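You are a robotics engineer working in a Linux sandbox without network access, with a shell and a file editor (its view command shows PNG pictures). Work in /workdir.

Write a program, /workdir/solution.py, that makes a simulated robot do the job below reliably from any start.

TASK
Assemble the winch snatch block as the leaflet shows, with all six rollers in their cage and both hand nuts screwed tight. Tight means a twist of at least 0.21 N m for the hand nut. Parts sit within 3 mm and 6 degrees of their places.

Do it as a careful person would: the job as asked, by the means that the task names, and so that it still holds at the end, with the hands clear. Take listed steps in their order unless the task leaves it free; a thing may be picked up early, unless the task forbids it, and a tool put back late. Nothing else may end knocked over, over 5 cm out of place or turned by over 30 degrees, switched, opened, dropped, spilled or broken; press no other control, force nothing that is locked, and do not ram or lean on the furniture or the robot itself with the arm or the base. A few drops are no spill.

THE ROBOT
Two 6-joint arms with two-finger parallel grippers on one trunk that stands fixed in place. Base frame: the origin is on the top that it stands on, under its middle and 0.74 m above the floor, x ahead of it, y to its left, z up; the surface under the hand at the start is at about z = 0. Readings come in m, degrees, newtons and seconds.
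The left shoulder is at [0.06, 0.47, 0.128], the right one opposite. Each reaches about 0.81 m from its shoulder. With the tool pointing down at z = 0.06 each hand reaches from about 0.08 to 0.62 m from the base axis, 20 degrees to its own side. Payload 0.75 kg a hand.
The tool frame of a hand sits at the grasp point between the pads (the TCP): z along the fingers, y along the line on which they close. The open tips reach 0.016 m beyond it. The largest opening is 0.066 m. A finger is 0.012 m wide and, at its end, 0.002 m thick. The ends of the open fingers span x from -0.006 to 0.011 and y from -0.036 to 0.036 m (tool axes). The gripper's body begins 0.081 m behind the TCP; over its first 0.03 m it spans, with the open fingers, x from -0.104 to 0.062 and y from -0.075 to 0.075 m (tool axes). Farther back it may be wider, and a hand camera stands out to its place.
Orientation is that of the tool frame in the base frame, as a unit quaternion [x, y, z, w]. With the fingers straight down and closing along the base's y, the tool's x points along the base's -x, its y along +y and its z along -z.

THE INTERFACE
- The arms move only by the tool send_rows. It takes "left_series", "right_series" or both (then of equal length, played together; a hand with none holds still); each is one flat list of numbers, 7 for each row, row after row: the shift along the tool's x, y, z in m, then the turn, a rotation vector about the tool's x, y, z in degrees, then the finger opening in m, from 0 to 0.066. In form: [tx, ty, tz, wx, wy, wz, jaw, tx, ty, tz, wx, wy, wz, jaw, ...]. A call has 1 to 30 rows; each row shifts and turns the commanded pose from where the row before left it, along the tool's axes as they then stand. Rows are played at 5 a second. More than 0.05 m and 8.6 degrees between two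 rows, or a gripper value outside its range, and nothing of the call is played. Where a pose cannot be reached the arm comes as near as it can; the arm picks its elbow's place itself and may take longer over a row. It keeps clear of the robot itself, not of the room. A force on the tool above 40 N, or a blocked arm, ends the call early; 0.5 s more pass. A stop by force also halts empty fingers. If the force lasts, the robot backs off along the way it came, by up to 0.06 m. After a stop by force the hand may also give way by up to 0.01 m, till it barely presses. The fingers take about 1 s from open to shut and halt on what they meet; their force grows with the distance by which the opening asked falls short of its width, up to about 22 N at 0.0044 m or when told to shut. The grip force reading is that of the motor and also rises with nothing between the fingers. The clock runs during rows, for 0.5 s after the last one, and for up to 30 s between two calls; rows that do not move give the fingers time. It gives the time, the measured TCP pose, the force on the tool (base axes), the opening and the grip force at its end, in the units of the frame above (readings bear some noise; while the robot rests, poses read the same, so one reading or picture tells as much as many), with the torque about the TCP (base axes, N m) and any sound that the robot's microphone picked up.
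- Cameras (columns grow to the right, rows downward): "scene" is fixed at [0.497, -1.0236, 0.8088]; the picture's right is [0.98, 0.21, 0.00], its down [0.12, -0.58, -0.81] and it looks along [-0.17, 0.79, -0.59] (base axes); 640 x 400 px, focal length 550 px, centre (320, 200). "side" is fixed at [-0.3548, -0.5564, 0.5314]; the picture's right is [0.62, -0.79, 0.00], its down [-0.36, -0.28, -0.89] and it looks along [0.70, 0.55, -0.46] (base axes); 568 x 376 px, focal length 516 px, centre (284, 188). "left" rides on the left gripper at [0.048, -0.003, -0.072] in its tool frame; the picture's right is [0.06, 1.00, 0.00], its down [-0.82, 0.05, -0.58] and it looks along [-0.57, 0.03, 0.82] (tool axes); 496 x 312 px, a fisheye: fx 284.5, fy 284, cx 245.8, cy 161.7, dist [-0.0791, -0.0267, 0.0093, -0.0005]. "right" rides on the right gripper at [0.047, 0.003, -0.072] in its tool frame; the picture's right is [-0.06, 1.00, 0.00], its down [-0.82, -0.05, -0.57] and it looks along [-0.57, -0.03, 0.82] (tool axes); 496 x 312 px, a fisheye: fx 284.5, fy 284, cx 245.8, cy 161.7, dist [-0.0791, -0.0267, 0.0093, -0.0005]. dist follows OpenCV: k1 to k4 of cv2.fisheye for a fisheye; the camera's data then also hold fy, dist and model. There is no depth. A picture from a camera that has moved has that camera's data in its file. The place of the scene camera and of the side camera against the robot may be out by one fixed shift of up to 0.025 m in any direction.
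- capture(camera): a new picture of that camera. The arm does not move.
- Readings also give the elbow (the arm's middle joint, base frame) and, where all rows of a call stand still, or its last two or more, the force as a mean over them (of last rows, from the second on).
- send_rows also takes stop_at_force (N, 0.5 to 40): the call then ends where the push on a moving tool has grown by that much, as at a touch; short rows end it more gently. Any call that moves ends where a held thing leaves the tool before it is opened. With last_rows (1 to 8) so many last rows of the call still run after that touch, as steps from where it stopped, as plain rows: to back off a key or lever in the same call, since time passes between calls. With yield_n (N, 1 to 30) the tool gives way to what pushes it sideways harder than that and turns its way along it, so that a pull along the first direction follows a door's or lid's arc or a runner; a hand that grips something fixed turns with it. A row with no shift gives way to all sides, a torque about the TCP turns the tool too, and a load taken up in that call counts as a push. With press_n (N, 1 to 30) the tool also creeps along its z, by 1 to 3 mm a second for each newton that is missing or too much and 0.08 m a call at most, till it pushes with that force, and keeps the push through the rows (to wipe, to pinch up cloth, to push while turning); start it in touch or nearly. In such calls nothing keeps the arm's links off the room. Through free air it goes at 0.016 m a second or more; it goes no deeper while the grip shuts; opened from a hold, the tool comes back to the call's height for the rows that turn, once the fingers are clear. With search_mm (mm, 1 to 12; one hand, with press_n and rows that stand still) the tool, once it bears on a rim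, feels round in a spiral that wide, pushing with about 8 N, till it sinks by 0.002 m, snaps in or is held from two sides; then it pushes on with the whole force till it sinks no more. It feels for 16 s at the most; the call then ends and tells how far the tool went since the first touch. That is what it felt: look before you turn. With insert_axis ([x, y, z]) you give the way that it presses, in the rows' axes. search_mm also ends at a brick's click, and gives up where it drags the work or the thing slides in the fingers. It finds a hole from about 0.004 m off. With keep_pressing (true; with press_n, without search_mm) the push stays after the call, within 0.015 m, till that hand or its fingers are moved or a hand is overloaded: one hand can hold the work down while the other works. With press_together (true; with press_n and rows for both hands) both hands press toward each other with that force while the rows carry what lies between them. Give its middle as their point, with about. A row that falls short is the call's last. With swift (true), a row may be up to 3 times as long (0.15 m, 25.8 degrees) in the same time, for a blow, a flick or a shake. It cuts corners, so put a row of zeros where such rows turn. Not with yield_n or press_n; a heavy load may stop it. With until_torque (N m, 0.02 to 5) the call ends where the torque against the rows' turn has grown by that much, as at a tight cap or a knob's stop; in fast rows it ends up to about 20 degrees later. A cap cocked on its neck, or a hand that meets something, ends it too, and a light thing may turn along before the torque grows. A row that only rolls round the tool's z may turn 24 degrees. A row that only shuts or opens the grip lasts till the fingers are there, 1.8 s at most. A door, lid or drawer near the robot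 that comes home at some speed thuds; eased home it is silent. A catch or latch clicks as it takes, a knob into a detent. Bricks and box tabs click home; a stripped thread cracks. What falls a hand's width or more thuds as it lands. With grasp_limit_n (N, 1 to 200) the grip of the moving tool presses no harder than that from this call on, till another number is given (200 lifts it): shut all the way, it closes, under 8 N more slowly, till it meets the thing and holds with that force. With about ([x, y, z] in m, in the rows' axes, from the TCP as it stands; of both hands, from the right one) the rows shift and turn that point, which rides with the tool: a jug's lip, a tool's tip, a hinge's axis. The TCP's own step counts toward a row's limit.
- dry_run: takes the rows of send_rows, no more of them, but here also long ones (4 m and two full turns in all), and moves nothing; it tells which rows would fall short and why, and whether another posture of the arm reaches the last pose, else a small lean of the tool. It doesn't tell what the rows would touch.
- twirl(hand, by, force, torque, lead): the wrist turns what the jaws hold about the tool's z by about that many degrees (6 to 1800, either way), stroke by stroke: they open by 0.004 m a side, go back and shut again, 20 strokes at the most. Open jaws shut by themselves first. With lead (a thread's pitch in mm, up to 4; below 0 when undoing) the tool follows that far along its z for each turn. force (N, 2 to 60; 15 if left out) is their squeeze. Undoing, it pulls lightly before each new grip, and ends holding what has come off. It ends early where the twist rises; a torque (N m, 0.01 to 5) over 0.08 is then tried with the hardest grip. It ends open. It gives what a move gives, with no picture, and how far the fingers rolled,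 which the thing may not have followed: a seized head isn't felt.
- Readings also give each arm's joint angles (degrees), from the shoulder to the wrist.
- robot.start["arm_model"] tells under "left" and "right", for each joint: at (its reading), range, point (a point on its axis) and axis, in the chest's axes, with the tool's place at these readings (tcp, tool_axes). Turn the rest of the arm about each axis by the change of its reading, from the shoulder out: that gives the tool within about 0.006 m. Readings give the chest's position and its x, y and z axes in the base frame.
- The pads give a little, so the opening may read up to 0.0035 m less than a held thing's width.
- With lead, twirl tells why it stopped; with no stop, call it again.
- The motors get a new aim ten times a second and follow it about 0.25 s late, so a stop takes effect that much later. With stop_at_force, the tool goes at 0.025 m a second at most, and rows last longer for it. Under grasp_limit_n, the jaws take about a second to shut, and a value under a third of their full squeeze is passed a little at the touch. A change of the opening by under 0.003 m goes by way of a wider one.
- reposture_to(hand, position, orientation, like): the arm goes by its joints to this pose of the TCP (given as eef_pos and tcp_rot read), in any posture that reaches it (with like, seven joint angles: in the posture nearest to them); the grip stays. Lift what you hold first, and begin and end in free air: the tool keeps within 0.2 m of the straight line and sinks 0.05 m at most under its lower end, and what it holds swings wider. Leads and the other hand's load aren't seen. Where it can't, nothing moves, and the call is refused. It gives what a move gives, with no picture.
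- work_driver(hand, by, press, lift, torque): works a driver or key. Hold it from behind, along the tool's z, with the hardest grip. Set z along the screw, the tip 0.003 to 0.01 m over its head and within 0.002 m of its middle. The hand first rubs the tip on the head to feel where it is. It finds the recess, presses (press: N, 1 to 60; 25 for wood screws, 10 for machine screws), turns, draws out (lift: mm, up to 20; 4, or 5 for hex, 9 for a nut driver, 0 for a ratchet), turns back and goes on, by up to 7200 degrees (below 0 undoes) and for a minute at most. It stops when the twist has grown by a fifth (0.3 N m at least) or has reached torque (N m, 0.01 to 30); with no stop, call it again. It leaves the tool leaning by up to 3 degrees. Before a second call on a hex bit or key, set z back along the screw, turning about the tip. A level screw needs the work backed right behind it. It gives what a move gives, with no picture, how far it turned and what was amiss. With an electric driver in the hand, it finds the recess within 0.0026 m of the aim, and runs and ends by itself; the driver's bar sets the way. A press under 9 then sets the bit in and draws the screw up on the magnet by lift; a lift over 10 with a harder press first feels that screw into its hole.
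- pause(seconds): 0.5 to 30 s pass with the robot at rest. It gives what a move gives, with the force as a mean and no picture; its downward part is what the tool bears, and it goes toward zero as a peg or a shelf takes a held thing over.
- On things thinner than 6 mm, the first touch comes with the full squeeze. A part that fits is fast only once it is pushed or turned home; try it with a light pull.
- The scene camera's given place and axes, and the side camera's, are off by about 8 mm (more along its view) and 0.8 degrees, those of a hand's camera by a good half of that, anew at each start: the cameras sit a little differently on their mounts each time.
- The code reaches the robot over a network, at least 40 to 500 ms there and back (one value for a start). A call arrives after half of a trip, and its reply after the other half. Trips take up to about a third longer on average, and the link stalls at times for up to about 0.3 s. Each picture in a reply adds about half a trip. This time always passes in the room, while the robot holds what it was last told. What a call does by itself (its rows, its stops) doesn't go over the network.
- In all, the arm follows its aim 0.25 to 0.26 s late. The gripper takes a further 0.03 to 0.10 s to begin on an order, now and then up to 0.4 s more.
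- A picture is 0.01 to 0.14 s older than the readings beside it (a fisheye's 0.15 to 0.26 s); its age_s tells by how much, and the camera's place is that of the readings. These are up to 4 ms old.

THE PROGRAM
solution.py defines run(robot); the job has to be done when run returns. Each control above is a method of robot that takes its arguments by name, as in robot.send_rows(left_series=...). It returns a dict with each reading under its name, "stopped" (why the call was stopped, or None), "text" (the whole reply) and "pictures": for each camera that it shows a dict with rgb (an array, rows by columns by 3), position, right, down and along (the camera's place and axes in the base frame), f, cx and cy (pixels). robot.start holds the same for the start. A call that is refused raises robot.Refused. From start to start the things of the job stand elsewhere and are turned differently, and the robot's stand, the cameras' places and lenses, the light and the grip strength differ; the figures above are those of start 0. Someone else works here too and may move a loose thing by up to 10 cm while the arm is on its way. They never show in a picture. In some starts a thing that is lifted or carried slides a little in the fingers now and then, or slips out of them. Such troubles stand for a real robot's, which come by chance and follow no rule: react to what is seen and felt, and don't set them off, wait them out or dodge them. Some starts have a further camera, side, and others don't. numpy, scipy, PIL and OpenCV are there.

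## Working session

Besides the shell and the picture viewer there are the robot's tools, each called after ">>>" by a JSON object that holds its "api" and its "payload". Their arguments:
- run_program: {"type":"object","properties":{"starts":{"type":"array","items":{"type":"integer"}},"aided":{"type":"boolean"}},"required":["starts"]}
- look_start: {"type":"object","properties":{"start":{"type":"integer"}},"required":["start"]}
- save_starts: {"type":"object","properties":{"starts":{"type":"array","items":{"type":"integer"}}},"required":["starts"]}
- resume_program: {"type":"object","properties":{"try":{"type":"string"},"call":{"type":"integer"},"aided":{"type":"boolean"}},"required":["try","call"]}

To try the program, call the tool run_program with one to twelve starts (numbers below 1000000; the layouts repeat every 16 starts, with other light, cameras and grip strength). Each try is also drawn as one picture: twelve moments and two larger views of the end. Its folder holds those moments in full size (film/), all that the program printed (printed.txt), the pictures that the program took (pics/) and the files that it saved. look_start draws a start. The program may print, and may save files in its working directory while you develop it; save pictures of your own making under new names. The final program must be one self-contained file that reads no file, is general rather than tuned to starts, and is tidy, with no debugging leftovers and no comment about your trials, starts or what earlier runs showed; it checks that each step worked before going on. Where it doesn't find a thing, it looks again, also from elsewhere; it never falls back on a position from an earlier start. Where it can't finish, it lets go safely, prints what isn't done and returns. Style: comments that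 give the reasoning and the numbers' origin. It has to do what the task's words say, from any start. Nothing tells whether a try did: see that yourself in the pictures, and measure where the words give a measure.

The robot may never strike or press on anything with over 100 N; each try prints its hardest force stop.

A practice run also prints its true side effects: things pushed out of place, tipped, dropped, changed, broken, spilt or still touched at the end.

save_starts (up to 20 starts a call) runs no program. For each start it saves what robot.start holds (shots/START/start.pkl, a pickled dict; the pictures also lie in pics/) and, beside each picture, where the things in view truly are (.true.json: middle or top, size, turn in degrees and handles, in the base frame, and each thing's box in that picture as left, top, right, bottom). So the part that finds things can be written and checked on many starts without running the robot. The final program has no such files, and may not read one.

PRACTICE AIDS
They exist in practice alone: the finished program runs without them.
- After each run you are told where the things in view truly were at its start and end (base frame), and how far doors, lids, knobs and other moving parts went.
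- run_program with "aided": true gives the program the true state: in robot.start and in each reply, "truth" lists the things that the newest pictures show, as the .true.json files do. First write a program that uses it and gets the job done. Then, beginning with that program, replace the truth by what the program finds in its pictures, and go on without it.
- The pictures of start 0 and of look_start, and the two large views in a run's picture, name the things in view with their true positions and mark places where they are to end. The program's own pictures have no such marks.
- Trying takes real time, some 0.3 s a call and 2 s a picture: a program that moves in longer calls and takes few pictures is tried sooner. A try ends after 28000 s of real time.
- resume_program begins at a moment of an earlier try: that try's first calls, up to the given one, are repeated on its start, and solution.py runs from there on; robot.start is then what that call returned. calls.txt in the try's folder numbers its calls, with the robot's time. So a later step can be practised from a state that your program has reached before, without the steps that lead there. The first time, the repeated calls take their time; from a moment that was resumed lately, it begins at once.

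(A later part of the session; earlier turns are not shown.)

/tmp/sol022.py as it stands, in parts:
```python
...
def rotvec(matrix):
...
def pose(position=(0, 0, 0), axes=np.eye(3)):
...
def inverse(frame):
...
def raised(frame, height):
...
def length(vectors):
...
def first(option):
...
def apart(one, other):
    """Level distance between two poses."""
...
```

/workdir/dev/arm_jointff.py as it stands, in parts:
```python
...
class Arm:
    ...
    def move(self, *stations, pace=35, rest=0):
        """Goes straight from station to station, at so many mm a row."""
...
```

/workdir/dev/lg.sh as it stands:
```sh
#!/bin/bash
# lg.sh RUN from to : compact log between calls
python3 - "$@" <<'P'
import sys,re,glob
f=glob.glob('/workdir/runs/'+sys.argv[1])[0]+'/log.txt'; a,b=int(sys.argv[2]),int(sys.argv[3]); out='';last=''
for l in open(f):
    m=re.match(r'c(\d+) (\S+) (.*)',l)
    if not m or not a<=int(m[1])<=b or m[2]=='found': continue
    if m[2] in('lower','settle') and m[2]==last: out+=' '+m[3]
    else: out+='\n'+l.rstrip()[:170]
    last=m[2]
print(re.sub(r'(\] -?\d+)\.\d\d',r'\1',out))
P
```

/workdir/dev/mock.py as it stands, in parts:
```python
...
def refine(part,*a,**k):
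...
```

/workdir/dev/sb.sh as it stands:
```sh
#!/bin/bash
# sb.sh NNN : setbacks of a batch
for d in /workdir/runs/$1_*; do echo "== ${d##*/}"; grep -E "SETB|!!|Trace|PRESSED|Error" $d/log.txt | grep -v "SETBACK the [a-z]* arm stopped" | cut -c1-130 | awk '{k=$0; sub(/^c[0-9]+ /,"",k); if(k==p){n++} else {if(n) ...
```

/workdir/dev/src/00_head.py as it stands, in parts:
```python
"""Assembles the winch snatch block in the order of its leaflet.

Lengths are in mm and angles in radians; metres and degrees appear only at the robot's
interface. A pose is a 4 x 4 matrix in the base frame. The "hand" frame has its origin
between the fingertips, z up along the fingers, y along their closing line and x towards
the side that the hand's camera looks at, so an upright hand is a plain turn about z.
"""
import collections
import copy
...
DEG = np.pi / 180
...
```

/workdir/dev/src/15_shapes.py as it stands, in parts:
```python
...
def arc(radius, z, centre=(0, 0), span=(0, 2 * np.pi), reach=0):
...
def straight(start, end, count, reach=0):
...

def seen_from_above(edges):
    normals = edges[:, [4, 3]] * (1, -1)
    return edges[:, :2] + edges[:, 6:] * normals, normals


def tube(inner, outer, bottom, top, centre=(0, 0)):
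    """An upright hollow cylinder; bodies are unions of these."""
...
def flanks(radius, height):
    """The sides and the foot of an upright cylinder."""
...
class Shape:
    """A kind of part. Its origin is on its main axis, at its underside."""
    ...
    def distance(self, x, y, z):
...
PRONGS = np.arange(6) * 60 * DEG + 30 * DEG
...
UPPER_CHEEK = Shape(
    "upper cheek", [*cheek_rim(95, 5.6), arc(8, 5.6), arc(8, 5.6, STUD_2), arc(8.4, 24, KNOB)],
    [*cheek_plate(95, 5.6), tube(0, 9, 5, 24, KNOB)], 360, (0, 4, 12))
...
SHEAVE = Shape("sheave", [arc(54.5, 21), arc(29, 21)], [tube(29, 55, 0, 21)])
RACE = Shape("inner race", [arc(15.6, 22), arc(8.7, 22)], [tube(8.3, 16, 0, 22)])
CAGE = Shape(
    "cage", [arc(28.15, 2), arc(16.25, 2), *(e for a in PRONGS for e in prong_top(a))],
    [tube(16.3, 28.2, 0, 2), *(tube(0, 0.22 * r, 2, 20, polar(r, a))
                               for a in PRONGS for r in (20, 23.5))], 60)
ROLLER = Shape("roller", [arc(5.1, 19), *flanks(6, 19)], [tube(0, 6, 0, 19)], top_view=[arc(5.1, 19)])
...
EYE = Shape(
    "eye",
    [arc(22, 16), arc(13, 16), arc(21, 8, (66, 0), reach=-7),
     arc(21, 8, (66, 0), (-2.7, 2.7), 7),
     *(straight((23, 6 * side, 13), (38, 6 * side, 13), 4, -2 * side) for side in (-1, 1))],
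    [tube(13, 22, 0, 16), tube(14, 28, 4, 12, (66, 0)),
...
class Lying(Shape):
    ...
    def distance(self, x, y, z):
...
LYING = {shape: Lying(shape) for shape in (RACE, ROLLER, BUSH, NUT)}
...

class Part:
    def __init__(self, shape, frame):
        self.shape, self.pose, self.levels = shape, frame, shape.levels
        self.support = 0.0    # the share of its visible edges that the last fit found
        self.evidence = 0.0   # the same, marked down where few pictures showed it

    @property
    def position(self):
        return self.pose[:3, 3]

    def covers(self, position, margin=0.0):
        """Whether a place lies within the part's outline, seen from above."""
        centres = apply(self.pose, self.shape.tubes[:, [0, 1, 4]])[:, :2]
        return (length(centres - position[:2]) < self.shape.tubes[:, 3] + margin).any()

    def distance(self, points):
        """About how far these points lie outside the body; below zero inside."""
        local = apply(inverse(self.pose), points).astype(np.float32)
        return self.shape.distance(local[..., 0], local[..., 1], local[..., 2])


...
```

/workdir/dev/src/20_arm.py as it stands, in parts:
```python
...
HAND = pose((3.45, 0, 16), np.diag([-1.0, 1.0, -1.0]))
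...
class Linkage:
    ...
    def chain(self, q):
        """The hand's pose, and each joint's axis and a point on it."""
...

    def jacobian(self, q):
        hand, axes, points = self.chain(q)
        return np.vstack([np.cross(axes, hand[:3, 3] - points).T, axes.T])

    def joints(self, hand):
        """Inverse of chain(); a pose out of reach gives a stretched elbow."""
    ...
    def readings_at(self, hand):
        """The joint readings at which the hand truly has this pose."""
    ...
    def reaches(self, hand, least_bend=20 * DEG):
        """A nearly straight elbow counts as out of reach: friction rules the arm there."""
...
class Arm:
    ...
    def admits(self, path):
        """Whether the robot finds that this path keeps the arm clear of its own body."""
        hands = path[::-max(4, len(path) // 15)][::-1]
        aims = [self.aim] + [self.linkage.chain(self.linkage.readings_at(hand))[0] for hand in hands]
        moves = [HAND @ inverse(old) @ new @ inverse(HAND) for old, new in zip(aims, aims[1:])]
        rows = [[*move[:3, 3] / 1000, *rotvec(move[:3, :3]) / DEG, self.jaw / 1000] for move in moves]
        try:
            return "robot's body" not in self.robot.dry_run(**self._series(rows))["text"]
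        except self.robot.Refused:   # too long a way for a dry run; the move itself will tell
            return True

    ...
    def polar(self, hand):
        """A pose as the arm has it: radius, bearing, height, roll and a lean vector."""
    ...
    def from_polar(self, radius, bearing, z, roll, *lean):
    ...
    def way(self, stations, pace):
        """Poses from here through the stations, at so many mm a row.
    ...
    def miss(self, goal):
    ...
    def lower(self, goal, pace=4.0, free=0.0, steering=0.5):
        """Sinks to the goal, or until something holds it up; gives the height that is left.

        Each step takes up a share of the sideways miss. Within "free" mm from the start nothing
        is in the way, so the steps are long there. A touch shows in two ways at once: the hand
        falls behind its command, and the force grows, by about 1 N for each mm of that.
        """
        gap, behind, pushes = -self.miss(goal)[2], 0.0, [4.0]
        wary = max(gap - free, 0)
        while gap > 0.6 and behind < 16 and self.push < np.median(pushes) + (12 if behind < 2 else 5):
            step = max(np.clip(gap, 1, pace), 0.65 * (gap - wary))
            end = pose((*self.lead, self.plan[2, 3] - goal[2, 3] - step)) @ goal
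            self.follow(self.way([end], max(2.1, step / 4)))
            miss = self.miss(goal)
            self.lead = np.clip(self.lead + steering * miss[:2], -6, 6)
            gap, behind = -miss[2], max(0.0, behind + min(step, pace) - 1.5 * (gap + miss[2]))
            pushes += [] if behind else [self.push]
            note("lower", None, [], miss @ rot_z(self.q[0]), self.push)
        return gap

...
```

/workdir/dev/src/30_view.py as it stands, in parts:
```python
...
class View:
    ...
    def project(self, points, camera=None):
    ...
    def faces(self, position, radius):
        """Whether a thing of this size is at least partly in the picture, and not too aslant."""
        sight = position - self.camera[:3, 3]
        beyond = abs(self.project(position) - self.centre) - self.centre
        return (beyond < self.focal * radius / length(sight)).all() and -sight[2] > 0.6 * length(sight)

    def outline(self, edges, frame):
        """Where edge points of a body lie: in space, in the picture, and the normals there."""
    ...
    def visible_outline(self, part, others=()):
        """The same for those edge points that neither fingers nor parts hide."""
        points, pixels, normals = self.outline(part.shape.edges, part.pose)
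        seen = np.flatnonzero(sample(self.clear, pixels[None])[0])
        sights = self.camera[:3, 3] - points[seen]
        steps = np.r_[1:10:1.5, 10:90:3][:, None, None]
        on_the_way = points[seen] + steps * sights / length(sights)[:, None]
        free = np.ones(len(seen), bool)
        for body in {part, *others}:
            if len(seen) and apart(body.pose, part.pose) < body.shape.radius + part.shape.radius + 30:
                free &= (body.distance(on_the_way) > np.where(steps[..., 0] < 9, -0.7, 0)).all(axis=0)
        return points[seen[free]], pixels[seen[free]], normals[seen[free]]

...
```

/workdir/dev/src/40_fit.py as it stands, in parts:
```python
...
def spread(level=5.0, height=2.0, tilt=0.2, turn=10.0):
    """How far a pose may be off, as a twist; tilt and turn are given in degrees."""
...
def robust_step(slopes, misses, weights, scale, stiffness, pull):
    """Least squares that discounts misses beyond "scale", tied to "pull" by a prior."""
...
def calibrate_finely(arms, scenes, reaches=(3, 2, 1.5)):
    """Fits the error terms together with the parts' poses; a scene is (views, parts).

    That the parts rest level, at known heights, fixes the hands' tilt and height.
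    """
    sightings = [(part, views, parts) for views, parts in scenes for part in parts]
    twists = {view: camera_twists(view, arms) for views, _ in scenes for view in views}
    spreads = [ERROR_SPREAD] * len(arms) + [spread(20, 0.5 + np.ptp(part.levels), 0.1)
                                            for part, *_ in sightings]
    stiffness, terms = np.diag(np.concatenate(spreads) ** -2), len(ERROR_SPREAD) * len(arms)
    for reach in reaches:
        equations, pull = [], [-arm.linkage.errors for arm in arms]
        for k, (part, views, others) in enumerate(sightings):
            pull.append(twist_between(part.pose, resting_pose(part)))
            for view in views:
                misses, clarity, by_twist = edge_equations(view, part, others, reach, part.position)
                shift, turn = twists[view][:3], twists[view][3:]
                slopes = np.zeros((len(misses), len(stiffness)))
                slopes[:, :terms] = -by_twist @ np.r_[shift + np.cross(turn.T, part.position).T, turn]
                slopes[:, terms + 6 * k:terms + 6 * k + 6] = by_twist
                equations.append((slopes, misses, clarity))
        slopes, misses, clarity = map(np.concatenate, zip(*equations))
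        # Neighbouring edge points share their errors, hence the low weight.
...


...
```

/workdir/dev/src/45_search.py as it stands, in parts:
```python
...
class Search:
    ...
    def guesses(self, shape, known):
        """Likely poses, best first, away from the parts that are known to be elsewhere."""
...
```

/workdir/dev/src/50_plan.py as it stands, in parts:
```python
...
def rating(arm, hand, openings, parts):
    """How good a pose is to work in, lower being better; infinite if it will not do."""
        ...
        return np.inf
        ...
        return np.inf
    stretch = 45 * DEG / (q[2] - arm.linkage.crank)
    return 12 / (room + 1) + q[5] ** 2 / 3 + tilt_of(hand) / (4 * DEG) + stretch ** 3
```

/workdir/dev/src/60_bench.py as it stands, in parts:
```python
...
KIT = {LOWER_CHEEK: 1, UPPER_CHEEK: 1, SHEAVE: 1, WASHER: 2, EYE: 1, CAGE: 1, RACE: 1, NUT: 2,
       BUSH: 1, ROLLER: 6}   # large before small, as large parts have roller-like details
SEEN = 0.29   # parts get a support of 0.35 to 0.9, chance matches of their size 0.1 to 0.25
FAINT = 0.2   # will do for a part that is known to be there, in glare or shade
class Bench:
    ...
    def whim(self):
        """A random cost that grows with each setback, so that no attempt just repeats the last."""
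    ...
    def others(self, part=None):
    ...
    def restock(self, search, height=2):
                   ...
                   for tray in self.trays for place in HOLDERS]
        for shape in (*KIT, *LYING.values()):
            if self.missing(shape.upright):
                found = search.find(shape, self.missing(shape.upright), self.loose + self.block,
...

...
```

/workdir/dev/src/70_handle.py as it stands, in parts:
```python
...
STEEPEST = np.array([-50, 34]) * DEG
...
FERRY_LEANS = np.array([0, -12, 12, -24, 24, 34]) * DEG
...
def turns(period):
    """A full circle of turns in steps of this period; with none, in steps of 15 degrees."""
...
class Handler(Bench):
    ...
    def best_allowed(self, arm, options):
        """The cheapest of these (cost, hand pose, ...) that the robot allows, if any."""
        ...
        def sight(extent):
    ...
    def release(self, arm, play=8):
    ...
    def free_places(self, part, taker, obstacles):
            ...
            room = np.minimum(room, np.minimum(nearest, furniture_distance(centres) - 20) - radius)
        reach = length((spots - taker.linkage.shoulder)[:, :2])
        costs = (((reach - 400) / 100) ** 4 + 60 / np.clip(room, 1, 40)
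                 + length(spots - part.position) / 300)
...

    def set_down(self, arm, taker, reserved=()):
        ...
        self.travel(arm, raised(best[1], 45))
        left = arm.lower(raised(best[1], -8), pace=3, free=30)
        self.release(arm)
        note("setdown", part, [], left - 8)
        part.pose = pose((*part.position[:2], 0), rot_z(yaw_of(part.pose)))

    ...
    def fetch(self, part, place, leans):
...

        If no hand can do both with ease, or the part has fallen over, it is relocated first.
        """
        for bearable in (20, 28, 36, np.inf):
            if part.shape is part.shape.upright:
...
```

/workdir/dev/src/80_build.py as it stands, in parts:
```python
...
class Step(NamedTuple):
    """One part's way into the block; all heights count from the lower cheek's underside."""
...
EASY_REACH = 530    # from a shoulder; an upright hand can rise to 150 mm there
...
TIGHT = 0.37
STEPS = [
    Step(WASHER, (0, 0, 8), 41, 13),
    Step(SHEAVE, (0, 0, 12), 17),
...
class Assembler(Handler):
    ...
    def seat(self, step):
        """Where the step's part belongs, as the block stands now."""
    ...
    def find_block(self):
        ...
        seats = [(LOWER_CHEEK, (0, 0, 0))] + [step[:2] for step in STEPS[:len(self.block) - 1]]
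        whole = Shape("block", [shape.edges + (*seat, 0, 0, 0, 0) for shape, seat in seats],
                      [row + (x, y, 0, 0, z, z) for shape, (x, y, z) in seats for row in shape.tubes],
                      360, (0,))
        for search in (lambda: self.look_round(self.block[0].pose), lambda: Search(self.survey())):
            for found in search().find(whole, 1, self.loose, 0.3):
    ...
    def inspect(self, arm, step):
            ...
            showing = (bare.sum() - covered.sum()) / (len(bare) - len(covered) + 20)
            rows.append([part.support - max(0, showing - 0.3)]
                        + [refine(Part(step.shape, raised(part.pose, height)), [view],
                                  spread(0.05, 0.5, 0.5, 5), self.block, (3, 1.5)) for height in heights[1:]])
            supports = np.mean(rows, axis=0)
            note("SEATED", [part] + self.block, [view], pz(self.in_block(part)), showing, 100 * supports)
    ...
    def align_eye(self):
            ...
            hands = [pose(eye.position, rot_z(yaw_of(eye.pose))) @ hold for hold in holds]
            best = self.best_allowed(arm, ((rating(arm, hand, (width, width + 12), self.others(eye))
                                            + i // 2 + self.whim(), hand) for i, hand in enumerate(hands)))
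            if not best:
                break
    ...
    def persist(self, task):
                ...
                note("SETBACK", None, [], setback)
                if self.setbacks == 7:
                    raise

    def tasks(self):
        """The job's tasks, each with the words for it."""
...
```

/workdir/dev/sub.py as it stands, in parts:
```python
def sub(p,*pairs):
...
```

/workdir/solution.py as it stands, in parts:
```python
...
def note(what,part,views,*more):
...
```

```bash
cd /workdir && cat > dev/final.py <<'E'
"""Builds the tidy /workdir/solution.py: dev/src without the note() calls. Checks width and unused names."""
import ast, glob, re, sys, collections
src='\n\n\n'.join(open(f).read().strip('\n') for f in sorted(glob.glob('/workdir/dev/src/*.py')))+'\n'
def is_note(n):
    if isinstance(n,ast.Expr) and isinstance(n.value,ast.Call) and getattr(n.value.func,'id','')=='note': return True
    return isinstance(n,(ast.For,ast.If)) and not n.orelse and all(map(is_note,n.body))
drop=set()
for n in ast.walk(ast.parse(src)):
    if is_note(n): drop|=set(range(n.lineno,n.end_lineno+1))
out=''.join(l for i,l in enumerate(src.splitlines(True),1) if i not in drop)
tree=ast.parse(out)
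assert not re.search(r'\b(note|pz|open)\(',out)
for i,l in enumerate(out.split('\n'),1):
    if len(l)>100 or l!=l.rstrip(): print('WIDE',i,len(l),l.strip()[:110])
words=collections.Counter()
for n in ast.walk(tree):
    if isinstance(n,ast.Name) and isinstance(n.ctx,ast.Load): words[n.id]+=1
    if isinstance(n,ast.Attribute) and isinstance(n.ctx,ast.Load): words[n.attr]+=1
for n in ast.walk(tree):
    name=n.name if isinstance(n,(ast.FunctionDef,ast.ClassDef)) else n.attr if isinstance(n,ast.Attribute) and isinstance(n.ctx,ast.Store) else (n.asname or n.name) if isinstance(n,ast.alias) else n.id if isinstance(n,ast.Name) and isinstance(n.ctx,ast.Store) else None
    if name and not words[name] and name not in('run','__init__','_'): print('UNUSED',name)
    if isinstance(n,ast.FunctionDef):
        used={m.id for m in ast.walk(n) if isinstance(m,ast.Name) and isinstance(m.ctx,ast.Load)}
        for v in ({m.id for m in ast.walk(n) if isinstance(m,ast.Name) and isinstance(m.ctx,ast.Store)}|{a.arg for a in n.args.args})-used-{'_','self'}: print('UNUSED local',n.name,v)
open(sys.argv[1] if len(sys.argv)>1 else '/workdir/solution.py','w').write(out)
print(out.count('\n'),'lines')
E
python3 dev/final.py /tmp/final_try.py; cat dev/sub.py; sed -n 1,200p dev/mock.py
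```

```text
WIDE 136 104 return [arc(radius, 0.5)[::2], *(straight((0, 0, 1), (0, 0, height - 1), height // 5, side * radius)
WIDE 159 102 corners = [polar(14.9 + np.cos(8 * a), a, 18) for a in np.linspace(0, 2 * np.pi, 49) + np.pi / 48]
WIDE 213 102 ROLLER = Shape("roller", [arc(5.1, 19), *flanks(6, 19)], [tube(0, 6, 0, 19)], top_view=[arc(5.1, 19)])
WIDE 237 102 glints = [straight((-half, y, 1.4 * r), (half, y, 1.4 * r), 6) for y in np.linspace(-r, r, 6)]
WIDE 543 101 aims = [self.aim] + [self.linkage.chain(self.linkage.readings_at(hand))[0] for hand in hands]
WIDE 545 102 rows = [[*move[:3, 3] / 1000, *rotvec(move[:3, :3]) / DEG, self.jaw / 1000] for move in moves]
WIDE 607 102 while gap > 0.6 and behind < 16 and self.push < np.median(pushes) + (12 if behind < 2 else 5):
WIDE 693 103 return (beyond < self.focal * radius / length(sight)).all() and -sight[2] > 0.6 * length(sight)
WIDE 713 102 if len(seen) and apart(body.pose, part.pose) < body.shape.radius + part.shape.radius + 30:
WIDE 714 102 free &= (body.distance(on_the_way) > np.where(steps[..., 0] < 9, -0.7, 0)).all(axis=0)
WIDE 967 102 slopes[:, :terms] = -by_twist @ np.r_[shift + np.cross(turn.T, part.position).T, turn]
WIDE 972 101 step = robust_step(slopes, misses, 0.3 * clarity, reach / 4, stiffness, np.concatenate(pull))
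WIDE 1051 101 for guess in itertools.islice(self.guesses(shape, known), 2 * count + (10 if fallen else 3)):
WIDE 1107 101 fingers = [(x, side * (opening / 2 + y), z) for z, x0, x1, y0, y1 in sections for side in (-1, 1)
WIDE 1248 102 self.loose += [part for part in found if part.evidence > SEEN - 0.012 * self.setbacks]
WIDE 1349 102 """The hand poses that bring a part to a place, in any of its like turns, with their costs."""
WIDE 1435 101 # A lying part is taken with the hand leaning one way and stood up with it leaning the other.
WIDE 1436 103 for leans, arms in itertools.product((STEEPEST[1:], STEEPEST[:1]) if fallen else [FERRY_LEANS],
WIDE 1503 104 *(Step(ROLLER, tuple(polar(22.4, a, 14)), 34, 35, (RACE, SHEAVE, CAGE)) for a in PRONGS - 30 * DEG),
WIDE 1510 101 PLAY = {SHEAVE: 3, CAGE: 0.6, ROLLER: np.inf, EYE: 1.2}   # off their seats; rollers go with the cage
WIDE 1539 107 hand, pull = arm.from_polar(radius, bearing, 24, roll), polar(EASY_REACH - radius, bearing)
WIDE 1545 101 cost = (length(pull) - room) / 5 + 50 * (not arm.linkage.reaches(hand)) + self.whim()
WIDE 1612 102 [row + (x, y, 0, 0, z, z) for shape, (x, y, z) in seats for row in shape.tubes],
WIDE 1702 112 radius, bearing = arm.polar(self.seat(step) @ pose((40 * (step.shape in (EYE, UPPER_CHEEK)), 0, 0)))[:2]
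WIDE 1722 110 spread(0.05, 0.5, 0.5, 5), self.block, (3, 1.5)) for height in heights[1:]])
WIDE 1769 107 + i // 2 + self.whim(), hand) for i, hand in enumerate(hands)))
WIDE 1786 102 hands = sorted((raised(nut.pose @ hold, 2) for hold in holds), key=lambda h: -arm.polar(h)[3])
UNUSED jacobian
UNUSED local set_down left
1934 lines
def sub(p,*pairs):
    p='/workdir/dev/'+p; s=open(p).read()
    for a,b in pairs:
        assert a in s,(p,a); s=s.replace(a,b)
    open(p,'w').write(s)
# smoke test: runs solution.py against an ideal robot that replays a recorded survey; later fits are faked
import sys,os,pickle,runpy,shutil,glob,numpy as np,cv2
from scipy.spatial.transform import Rotation as Ro
d='/workdir/runs/'+sys.argv[1]; shutil.rmtree('/tmp/mock'+os.environ.get('M',''),ignore_errors=True); os.makedirs('/tmp/mock'+os.environ.get('M','')); os.chdir('/tmp/mock'+os.environ.get('M',''))
G={'__name__':'sol'}; exec(compile(open('/workdir/solution.py').read(),'/workdir/solution.py','exec'),G)
class R:
    class Refused(Exception): pass
    def __init__(s): s.start=pickle.load(open(d+'/start.pkl','rb')); s.s={k:v for k,v in s.start.items() if k!='pictures'}; s.n=0
    def send_rows(s,**k):
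        for h in('left','right'):
            for r in np.reshape(k.get(h+'_series',[]),(-1,7)):
                q=Ro.from_quat(s.s[h+'_tcp_rot']); s.s[h+'_eef_pos']=s.s[h+'_eef_pos']+q.apply(r[:3]); s.s[h+'_tcp_rot']=(q*Ro.from_rotvec(r[3:6],degrees=True)).as_quat(); s.s[h+'_opening']=max(r[6],W[0]/1000)
        s.s['left_torque']=s.s['right_torque']=[0,0,.5]
        return dict(s.s,stopped=None,text='')
    def dry_run(s,**k): return dict(text='')
    def pause(s,**k): return dict(s.s,stopped=None,text='')
    def twirl(s,**k): return dict(s.s,stopped=None,text='')
    def capture(s,camera):
        r=pickle.load(open(f'{d}/view{min(s.n,20):03d}.pkl','rb')); s.n+=1
        return dict(pictures={camera:dict(r['pic'],rgb=cv2.imdecode(r['png'],1)[...,::-1])})
r=R(); W=[0]; rf=G['refine']
def refine(part,*a,**k):
    p=part.pose; rf(part,*a,**k)
    if r.n>21:
        G["carry"]([part,*k.get("riders",())],p); part.support=.7
        if part.shape in G["GRIPS"] and sys._getframe(2).f_code.co_name=="pick": W[0]=G['GRIPS'][part.shape][0]-1
    return part.support
G['refine']=refine
def loc(parts,*a):
    parts[0].support=.7; return .7
G['locate']=loc
for nm in('calibrate_finely',):
    def mk(f): return lambda *a,**k: f(*a,**k) if r.n<=21 else None
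    G[nm]=mk(G[nm])
sys.path.insert(0,'/workdir/dev'); import off
def stock(b):
    r.n=22; b.scenes=[]; P=G['Part']; b.loose=[P(G['SHAPES'][p.shape.name],p.pose) for p in off.truth(int(sys.argv[2]) if sys.argv[2:] else 0)]+[P(G['NUT'],G['pose']((385,-400,0)))]
    for p in b.loose: p.support=p.evidence=.7
    b.trays=[P(G['TRAY'],G['pose'](c)) for c in((376,-204,0),(365,358,0))]
    b.block=[p for p in b.loose if p.shape is G['LOWER_CHEEK']]; b.loose.remove(b.block[0])
    G['Search'].find=lambda s,sh,*a,**k:[p for p in b.loose if p.shape is sh][:1]
G['Bench'].take_stock=stock
def fb(b):
    G['carry'](b.block,G['pose']((-25,35,0))@b.block[0].pose); b.block[0].support=.7
G['Assembler'].find_block=fb
_co=G['Handler'].close_on
def co(b,arm,part,hand,width): W[0]=width-1; _co(b,arm,part,hand,width)
G['Handler'].close_on=co
G['Linkage'].lag=lambda s,q,sense:0
G['run'](r)
```

```bash
cd /workdir && dev/sb.sh 022 | cut -c1-170; echo; dev/sb.sh 021 | grep -E "==|left the tool|slipped|thud" | cut -c1-170; dev/sb.sh 016 | grep -E "==|left the tool|slipped|thud" | cut -c1-170
```

```text
== 022_start1
== 022_start16
c549 PRESSED -0.67
== 022_start20
== 022_start29
c184 SETBACK the sheave is not where it was
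c466 PRESSED -1.38
c638 PRESSED -0.69
c724 SETBACK the roller has slipped
== 022_start35
c143 !! send_rows stopped in row 9 (left hand): the held thing left the tool; the commanded pose is now the measured one | clock: 
c193 !! send_rows stopped in row 10 (right hand): the held thing left the tool; the commanded pose is now the measured one | clock
c1053 !! send_rows stopped in row 1 (left hand): the held thing left the tool; the commanded pose is now the measured one | clock:
== 022_start38
c364 PRESSED -0.68
c591 PRESSED -0.53
== 022_start41
c255 SETBACK the cage is not where it was
c408 PRESSED -0.82
== 022_start42
== 022_start44
c427 SETBACK the fingers met something on their way round the roller
== 022_start46
== 022_start47
== 022_start7

== 021_start1
== 021_start14
c469 SETBACK the roller has slipped
== 021_start16
c863 SETBACK the roller has slipped
== 021_start2
== 021_start20
== 021_start21
== 021_start24
c456 SETBACK the roller has slipped
== 021_start25
c481 !! send_rows stopped in row 7 (left hand): the held thing left the tool; the commanded pose is now the measured one | clock: 
c827 SETBACK the upper cheek has slipped
== 021_start27
== 021_start28
== 021_start29
c1249 SETBACK the roller has slipped
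== 021_start7
== 016_start0
== 016_start1
c93 !! send_rows stopped in row 8 (left hand): the held thing left the tool; the commanded pose is now the measured one | clock: 1
c449 SETBACK the roller has slipped
== 016_start12
c133 !! send_rows stopped in row 8 (left hand): the held thing left the tool; the commanded pose is now the measured one | clock: 
== 016_start14
c252 SETBACK the roller has slipped
== 016_start2
== 016_start3
```

```bash
cd /workdir && for x in "022_start35 128 200" "022_start35 1040 1095" "021_start25 468 485" "021_start25 810 830" "016_start1 80 95" "016_start12 120 135"; do dev/lg.sh $x | grep -vE "lower \[|sighted|guide|block v" | cut -c1-150; done; ls runs/022_start35 | grep -v -E "view|truth|state_"; sed -n '140,146p;190,195p;1050,1055p' runs/022_start35/calls.txt | cut -c1-200
```

```text
c138 closed [0.8 -0.0 0.7][-0.6 -0.1 59.8] 55
c143 !! send_rows stopped in row 9 (left hand): the held thing left the tool; the commanded pose is now the measured one | clock: 202.1 / left joints 
c143 SETBACK the left arm stopped: stopped in row 9 (left hand): the held thing left the tool; the commanded pose is now the measured one
c172 pick washer s0.87 [335.7 -214.2 11.2][0.0 -0.0 0.0] right 3.36 376.10 0.00
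c188 closed [0.5 0.0 3.9][-0.2 0.3 -59.9] 55
c193 !! send_rows stopped in row 10 (right hand): the held thing left the tool; the commanded pose is now the measured one | clock: 255.2 / right join
c193 SETBACK the right arm stopped: stopped in row 10 (right hand): the held thing left the tool; the commanded pose is now the measured one

c1048 closed [0.7 47.6 -5.5][0.9 -0.8 -91.0] 17
c1053 !! send_rows stopped in row 1 (left hand): the held thing left the tool; the commanded pose is now the measured one | clock: 1246.8 / left joint
c1053 SETBACK the left arm stopped: stopped in row 1 (left hand): the held thing left the tool; the commanded pose is now the measured one
c1083 pick upper cheek s0.85 [422.2 392.4 11.7][-0.1 0.1 -88.3] left 8.11 384.53 0.00

c476 closed [0.1 0.0 -13.7][0.1 -0.1 90.1] 10
c481 !! send_rows stopped in row 7 (left hand): the held thing left the tool; the commanded pose is now the measured one | clock: 615.5 / left joints 
c481 SETBACK the left arm stopped: stopped in row 7 (left hand): the held thing left the tool; the commanded pose is now the measured one

c817 closed [0.5 -47.5 -5.9][-0.3 -0.8 89.8] 17
c827 held v105 upper cheek s0.11 [264.7 54.7 72.3][0.3 -0.0 58.7] inhand [0.7 -47.8 -5.8][-0.2 -0.7 90.8] 17 0.73 [-1.7 0.1 -7.3 0.8 -1.0 -2.5]
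c827 SETBACK the upper cheek has slipped

c91 closed [0.0 -0.0 0.3][-0.5 0.4 60.2] 55
c93 !! send_rows stopped in row 8 (left hand): the held thing left the tool; the commanded pose is now the measured one | clock: 187.7 / left joints a
c93 SETBACK the left arm stopped: stopped in row 8 (left hand): the held thing left the tool; the commanded pose is now the measured one

c131 closed [1.1 41.9 -7.5][0.9 -0.3 30.2] 25
c133 !! send_rows stopped in row 8 (left hand): the held thing left the tool; the commanded pose is now the measured one | clock: 245.5 / left joints 
c133 SETBACK the left arm stopped: stopped in row 8 (left hand): the held thing left the tool; the commanded pose is now the measured one
calls.txt
film
film.png
log.txt
notes.pkl
pics
printed.txt
solution.py
start.pkl
trace.pkl
140 199.5 s dry_run
141 199.6 s dry_run
142 199.8 s dry_run
143 202.1 s send_rows
144 203.2 s send_rows
145 204.4 s send_rows
146 204.6 s dry_run
190 252.4 s dry_run
191 252.6 s dry_run
192 252.7 s dry_run
193 255.2 s send_rows
194 256.2 s send_rows
195 257.9 s send_rows
1050 1245.7 s dry_run
1051 1245.8 s dry_run
1052 1246.0 s dry_run
1053 1246.8 s send_rows
1054 1247.8 s send_rows
1055 1249.0 s send_rows
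```

```bash
cd /workdir && cp -r dev/src /tmp/src022 && cat > /tmp/t1.py <<'E'
from sub import sub
sub('src/00_head.py',
('''"""Assembles the winch snatch block in the order of its leaflet.

''','''"""Assembles the winch snatch block in the order of its leaflet.

The hand cameras survey the bench. Those pictures calibrate the arms, whose readings are
some millimetres and degrees off, and show where the parts lie. Each part is then sighted
from close by, picked up, measured in the fingers, lowered into its seat by feel, and looked
at there. The hand nuts are run down in strokes of the wrist until the twist is high enough.

'''))
sub('src/15_shapes.py',
('''    return [arc(radius, 0.5)[::2], *(straight((0, 0, 1), (0, 0, height - 1), height // 5, side * radius)
                                     for side in (-1, 1))]
''','''    sides = [straight((0, 0, 1), (0, 0, height - 1), height // 5, r) for r in (-radius, radius)]
    return [arc(radius, 0.5)[::2], *sides]
'''),
('''    corners = [polar(14.9 + np.cos(8 * a), a, 18) for a in np.linspace(0, 2 * np.pi, 49) + np.pi / 48]
''','''    angles = np.linspace(0, 2 * np.pi, 49) + np.pi / 48
    corners = [polar(14.9 + np.cos(8 * a), a, 18) for a in angles]
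'''),
('''ROLLER = Shape("roller", [arc(5.1, 19), *flanks(6, 19)], [tube(0, 6, 0, 19)], top_view=[arc(5.1, 19)])
''','''ROLLER = Shape("roller", [arc(5.1, 19), *flanks(6, 19)], [tube(0, 6, 0, 19)],
               top_view=[arc(5.1, 19)])
'''),
('''        glints = [straight((-half, y, 1.4 * r), (half, y, 1.4 * r), 6) for y in np.linspace(-r, r, 6)]
        crests = [straight((x, -r, 1.4 * r), (x, r, 1.4 * r), 12) for x in (-half, half)]
''','''        z = 1.4 * r
        glints = [straight((-half, y, z), (half, y, z), 6) for y in np.linspace(-r, r, 6)]
        crests = [straight((x, -r, z), (x, r, z), 12) for x in (-half, half)]
'''),
('''def seen_from_above(edges):
''','''def seen_from_above(edges):
    """Where edge points lie in a plan view, and the normals there."""
'''),
('''class Part:
''','''class Part:
    """One thing on the bench, in the fingers or in the block."""

'''))
sub('src/20_arm.py',
('''    def jacobian(self, q):
        hand, axes, points = self.chain(q)
        return np.vstack([np.cross(axes, hand[:3, 3] - points).T, axes.T])

''',''),
('''        hands = path[::-max(4, len(path) // 15)][::-1]
        aims = [self.aim] + [self.linkage.chain(self.linkage.readings_at(hand))[0] for hand in hands]
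        moves = [HAND @ inverse(old) @ new @ inverse(HAND) for old, new in zip(aims, aims[1:])]
        rows = [[*move[:3, 3] / 1000, *rotvec(move[:3, :3]) / DEG, self.jaw / 1000] for move in moves]
''','''        goals = map(self.linkage.readings_at, path[::-max(4, len(path) // 15)][::-1])
        aims = [self.aim] + [self.linkage.chain(q)[0] for q in goals]
        moves = [HAND @ inverse(old) @ new @ inverse(HAND) for old, new in zip(aims, aims[1:])]
        rows = [[*m[:3, 3] / 1000, *rotvec(m[:3, :3]) / DEG, self.jaw / 1000] for m in moves]
'''),
('''        while gap > 0.6 and behind < 16 and self.push < np.median(pushes) + (12 if behind < 2 else 5):
''','''        while (gap > 0.6 and behind < 16
               and self.push < np.median(pushes) + (12 if behind < 2 else 5)):
'''),
('''        gap, behind, pushes = -self.miss(goal)[2], 0.0, [4.0]
''','''        gap, behind = -self.miss(goal)[2], 0.0
        pushes = [4.0]   # what friction alone usually shows on the way down
'''))
sub('src/30_view.py',
('''        sight = position - self.camera[:3, 3]
        beyond = abs(self.project(position) - self.centre) - self.centre
        return (beyond < self.focal * radius / length(sight)).all() and -sight[2] > 0.6 * length(sight)
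''','''        sight = position - self.camera[:3, 3]
        beyond = abs(self.project(position) - self.centre) - self.centre
        return ((beyond < self.focal * radius / length(sight)).all()
                and -sight[2] > 0.6 * length(sight))
'''),
('''        free = np.ones(len(seen), bool)
        for body in {part, *others}:
            if len(seen) and apart(body.pose, part.pose) < body.shape.radius + part.shape.radius + 30:
                free &= (body.distance(on_the_way) > np.where(steps[..., 0] < 9, -0.7, 0)).all(axis=0)
''','''        # Near its start a line of sight may graze the body that it sets out from.
        free, graze = np.ones(len(seen), bool), np.where(steps[..., 0] < 9, 0.7, 0)
        for body in {part, *others}:
            gap = apart(body.pose, part.pose) - body.shape.radius - part.shape.radius
            if len(seen) and gap < 30:
                free &= (body.distance(on_the_way) > -graze).all(axis=0)
'''))
sub('src/40_fit.py',
('''                shift, turn = twists[view][:3], twists[view][3:]
                slopes = np.zeros((len(misses), len(stiffness)))
                slopes[:, :terms] = -by_twist @ np.r_[shift + np.cross(turn.T, part.position).T, turn]
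''','''                turn = twists[view][3:]
                shift = twists[view][:3] + np.cross(turn.T, part.position).T
                slopes = np.zeros((len(misses), len(stiffness)))
                slopes[:, :terms] = -by_twist @ np.r_[shift, turn]
'''),
('''        step = robust_step(slopes, misses, 0.3 * clarity, reach / 4, stiffness, np.concatenate(pull))
''','''        weights = 0.3 * clarity
        step = robust_step(slopes, misses, weights, reach / 4, stiffness, np.concatenate(pull))
'''))
sub('src/50_plan.py',
('''    fingers = [(x, side * (opening / 2 + y), z) for z, x0, x1, y0, y1 in sections for side in (-1, 1)
               for x in''','''    fingers = [(x, side * (opening / 2 + y), z)
               for z, x0, x1, y0, y1 in sections for side in (-1, 1)
               for x in'''),
('''    stretch = 45''','''    # A tight spot, a wound-up wrist, a lean and a stretched elbow each make a miss likelier.
    stretch = 45'''))
sub('src/70_handle.py',
('''        """The hand poses that bring a part to a place, in any of its like turns, with their costs."""''',
 '''        """Costs and hand poses for bringing a part to a place, in each of its like turns."""'''),
('''        left = arm.lower(raised(best[1], -8), pace=3, free=30)
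        self.release(arm)
        note("setdown", part, [], left - 8)
''','''        arm.lower(raised(best[1], -8), pace=3, free=30)   # the touch ends it
        self.release(arm)
        note("setdown", part, [])
'''),
('''        # A lying part is taken with the hand leaning one way and stood up with it leaning the other.
        for leans, arms in itertools.product((STEEPEST[1:], STEEPEST[:1]) if fallen else [FERRY_LEANS],
                                             ([taker], self.arms)):
''','''        # The hand takes a lying part leaning one way, and stands it up by leaning the other way.
        choices = [STEEPEST[1:], STEEPEST[:1]] if fallen else [FERRY_LEANS]
        for leans, arms in itertools.product(choices, ([taker], self.arms)):
'''),
('''        reach = length((spots - taker.linkage.shoulder)[:, :2])
''','''        # Best is a roomy place nearby, at about 400 mm, the middle of the taking arm's reach.
        reach = length((spots - taker.linkage.shoulder)[:, :2])
'''),
('''        If no hand can do both with ease, or the part has fallen over, it is relocated first.
''','''        If no hand can do both with ease, or the part has fallen over, it is relocated first.
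        A grip in the open costs about 10; one at full stretch or in a tight spot twice that.
'''))
sub('src/80_build.py',
('''STEPS = [
''','''# The leaflet's order. The cheek's plate is 8 mm thick, a washer 4 and the race 22; the studs'
# shanks, which fit the bores closely, end at 41 mm.
STEPS = [
'''),
('''    *(Step(ROLLER, tuple(polar(22.4, a, 14)), 34, 35, (RACE, SHEAVE, CAGE)) for a in PRONGS - 30 * DEG),
''','''    *(Step(ROLLER, tuple(polar(22.4, pocket, 14)), 34, 35, (RACE, SHEAVE, CAGE))
      for pocket in PRONGS - 30 * DEG),
'''),
('''PLAY = {SHEAVE: 3, CAGE: 0.6, ROLLER: np.inf, EYE: 1.2}   # off their seats; rollers go with the cage
''','''# How far a seated part can lie off its seat, if more than 0.25 mm; rollers go with the cage.
PLAY = {SHEAVE: 3, CAGE: 0.6, ROLLER: np.inf, EYE: 1.2}
'''),
('''                hand, pull = arm.from_polar(radius, bearing, 24, roll), polar(EASY_REACH - radius, bearing)
''','''                hand = arm.from_polar(radius, bearing, 24, roll)
                pull = polar(EASY_REACH - radius, bearing)
'''),
('''                cost = (length(pull) - room) / 5 + 50 * (not arm.linkage.reaches(hand)) + self.whim()
                options.append((cost, arm, hand, pull))
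''','''                cost = (length(pull) - room) / 5 + 50 * (not arm.linkage.reaches(hand))
                options.append((cost + self.whim(), arm, hand, pull))
'''),
('''        whole = Shape("block", [shape.edges + (*seat, 0, 0, 0, 0) for shape, seat in seats],
                      [row + (x, y, 0, 0, z, z) for shape, (x, y, z) in seats for row in shape.tubes],
                      360, (0,))
''','''        edges = [shape.edges + (*seat, 0, 0, 0, 0) for shape, seat in seats]
        tubes = [row + (x, y, 0, 0, z, z) for shape, (x, y, z) in seats for row in shape.tubes]
        whole = Shape("block", edges, tubes, 360, (0,))
'''),
('''        radius, bearing = arm.polar(self.seat(step) @ pose((40 * (step.shape in (EYE, UPPER_CHEEK)), 0, 0)))[:2]
''','''        middle = pose((40 if step.shape in (EYE, UPPER_CHEEK) else 0, 0, 0))
        radius, bearing = arm.polar(self.seat(step) @ middle)[:2]
'''),
('''            rows.append([part.support - max(0, showing - 0.3)]
                        + [refine(Part(step.shape, raised(part.pose, height)), [view],
                                  spread(0.05, 0.5, 0.5, 5), self.block, (3, 1.5)) for height in heights[1:]])
''','''            higher = [refine(Part(step.shape, raised(part.pose, z)), [view],
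                             spread(0.05, 0.5, 0.5, 5), self.block, (3, 1.5)) for z in heights[1:]]
            rows.append([part.support - max(0, showing - 0.3), *higher])
'''),
('''            best = self.best_allowed(arm, ((rating(arm, hand, (width, width + 12), self.others(eye))
                                            + i // 2 + self.whim(), hand) for i, hand in enumerate(hands)))
''','''            costs = [rating(arm, hand, (width, width + 12), self.others(eye)) + i // 2 + self.whim()
                     for i, hand in enumerate(hands)]
            best = self.best_allowed(arm, zip(costs, hands))
'''),
('''        hands = sorted((raised(nut.pose @ hold, 2) for hold in holds), key=lambda h: -arm.polar(h)[3])
''','''        hands = sorted((raised(nut.pose @ hold, 2) for hold in holds),
                       key=lambda hand: -arm.polar(hand)[3])
'''),
('''                if self.setbacks == 7:
                    raise
''','''                if self.setbacks == 7:
                    raise
                print(f"Trying again, as {setback}.")
'''))
sub('src/45_search.py',
('''        for guess in itertools.islice(self.guesses(shape, known), 2 * count + (10 if fallen else 3)):
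''','''        spares = 10 if fallen else 3
        for guess in itertools.islice(self.guesses(shape, known), 2 * count + spares):
'''))
sub('src/60_bench.py',
('''        for shape in (*KIT, *LYING.values()):
''','''        enough = SEEN - 0.012 * self.setbacks   # by the last attempt this is down to FAINT
        for shape in (*KIT, *LYING.values()):
'''),
('''if part.evidence > SEEN - 0.012 * self.setbacks]''','''if part.evidence > enough]'''))
E
./py /tmp/t1.py && python3 dev/final.py /tmp/final_try.py && dev/build.sh h_base.py h_asm.py && (M=a python3 dev/mock.py 016_start0 0 & M=b python3 dev/mock.py 016_start0 12; wait)
```

```text
1963 lines
The snatch block is assembled, and both hand nuts are tight.
The snatch block is assembled, and both hand nuts are tight.
```

```bash
cd /workdir && python3 dev/final.py && cp solution.py /tmp/final_023.py
```

```text
1963 lines
```

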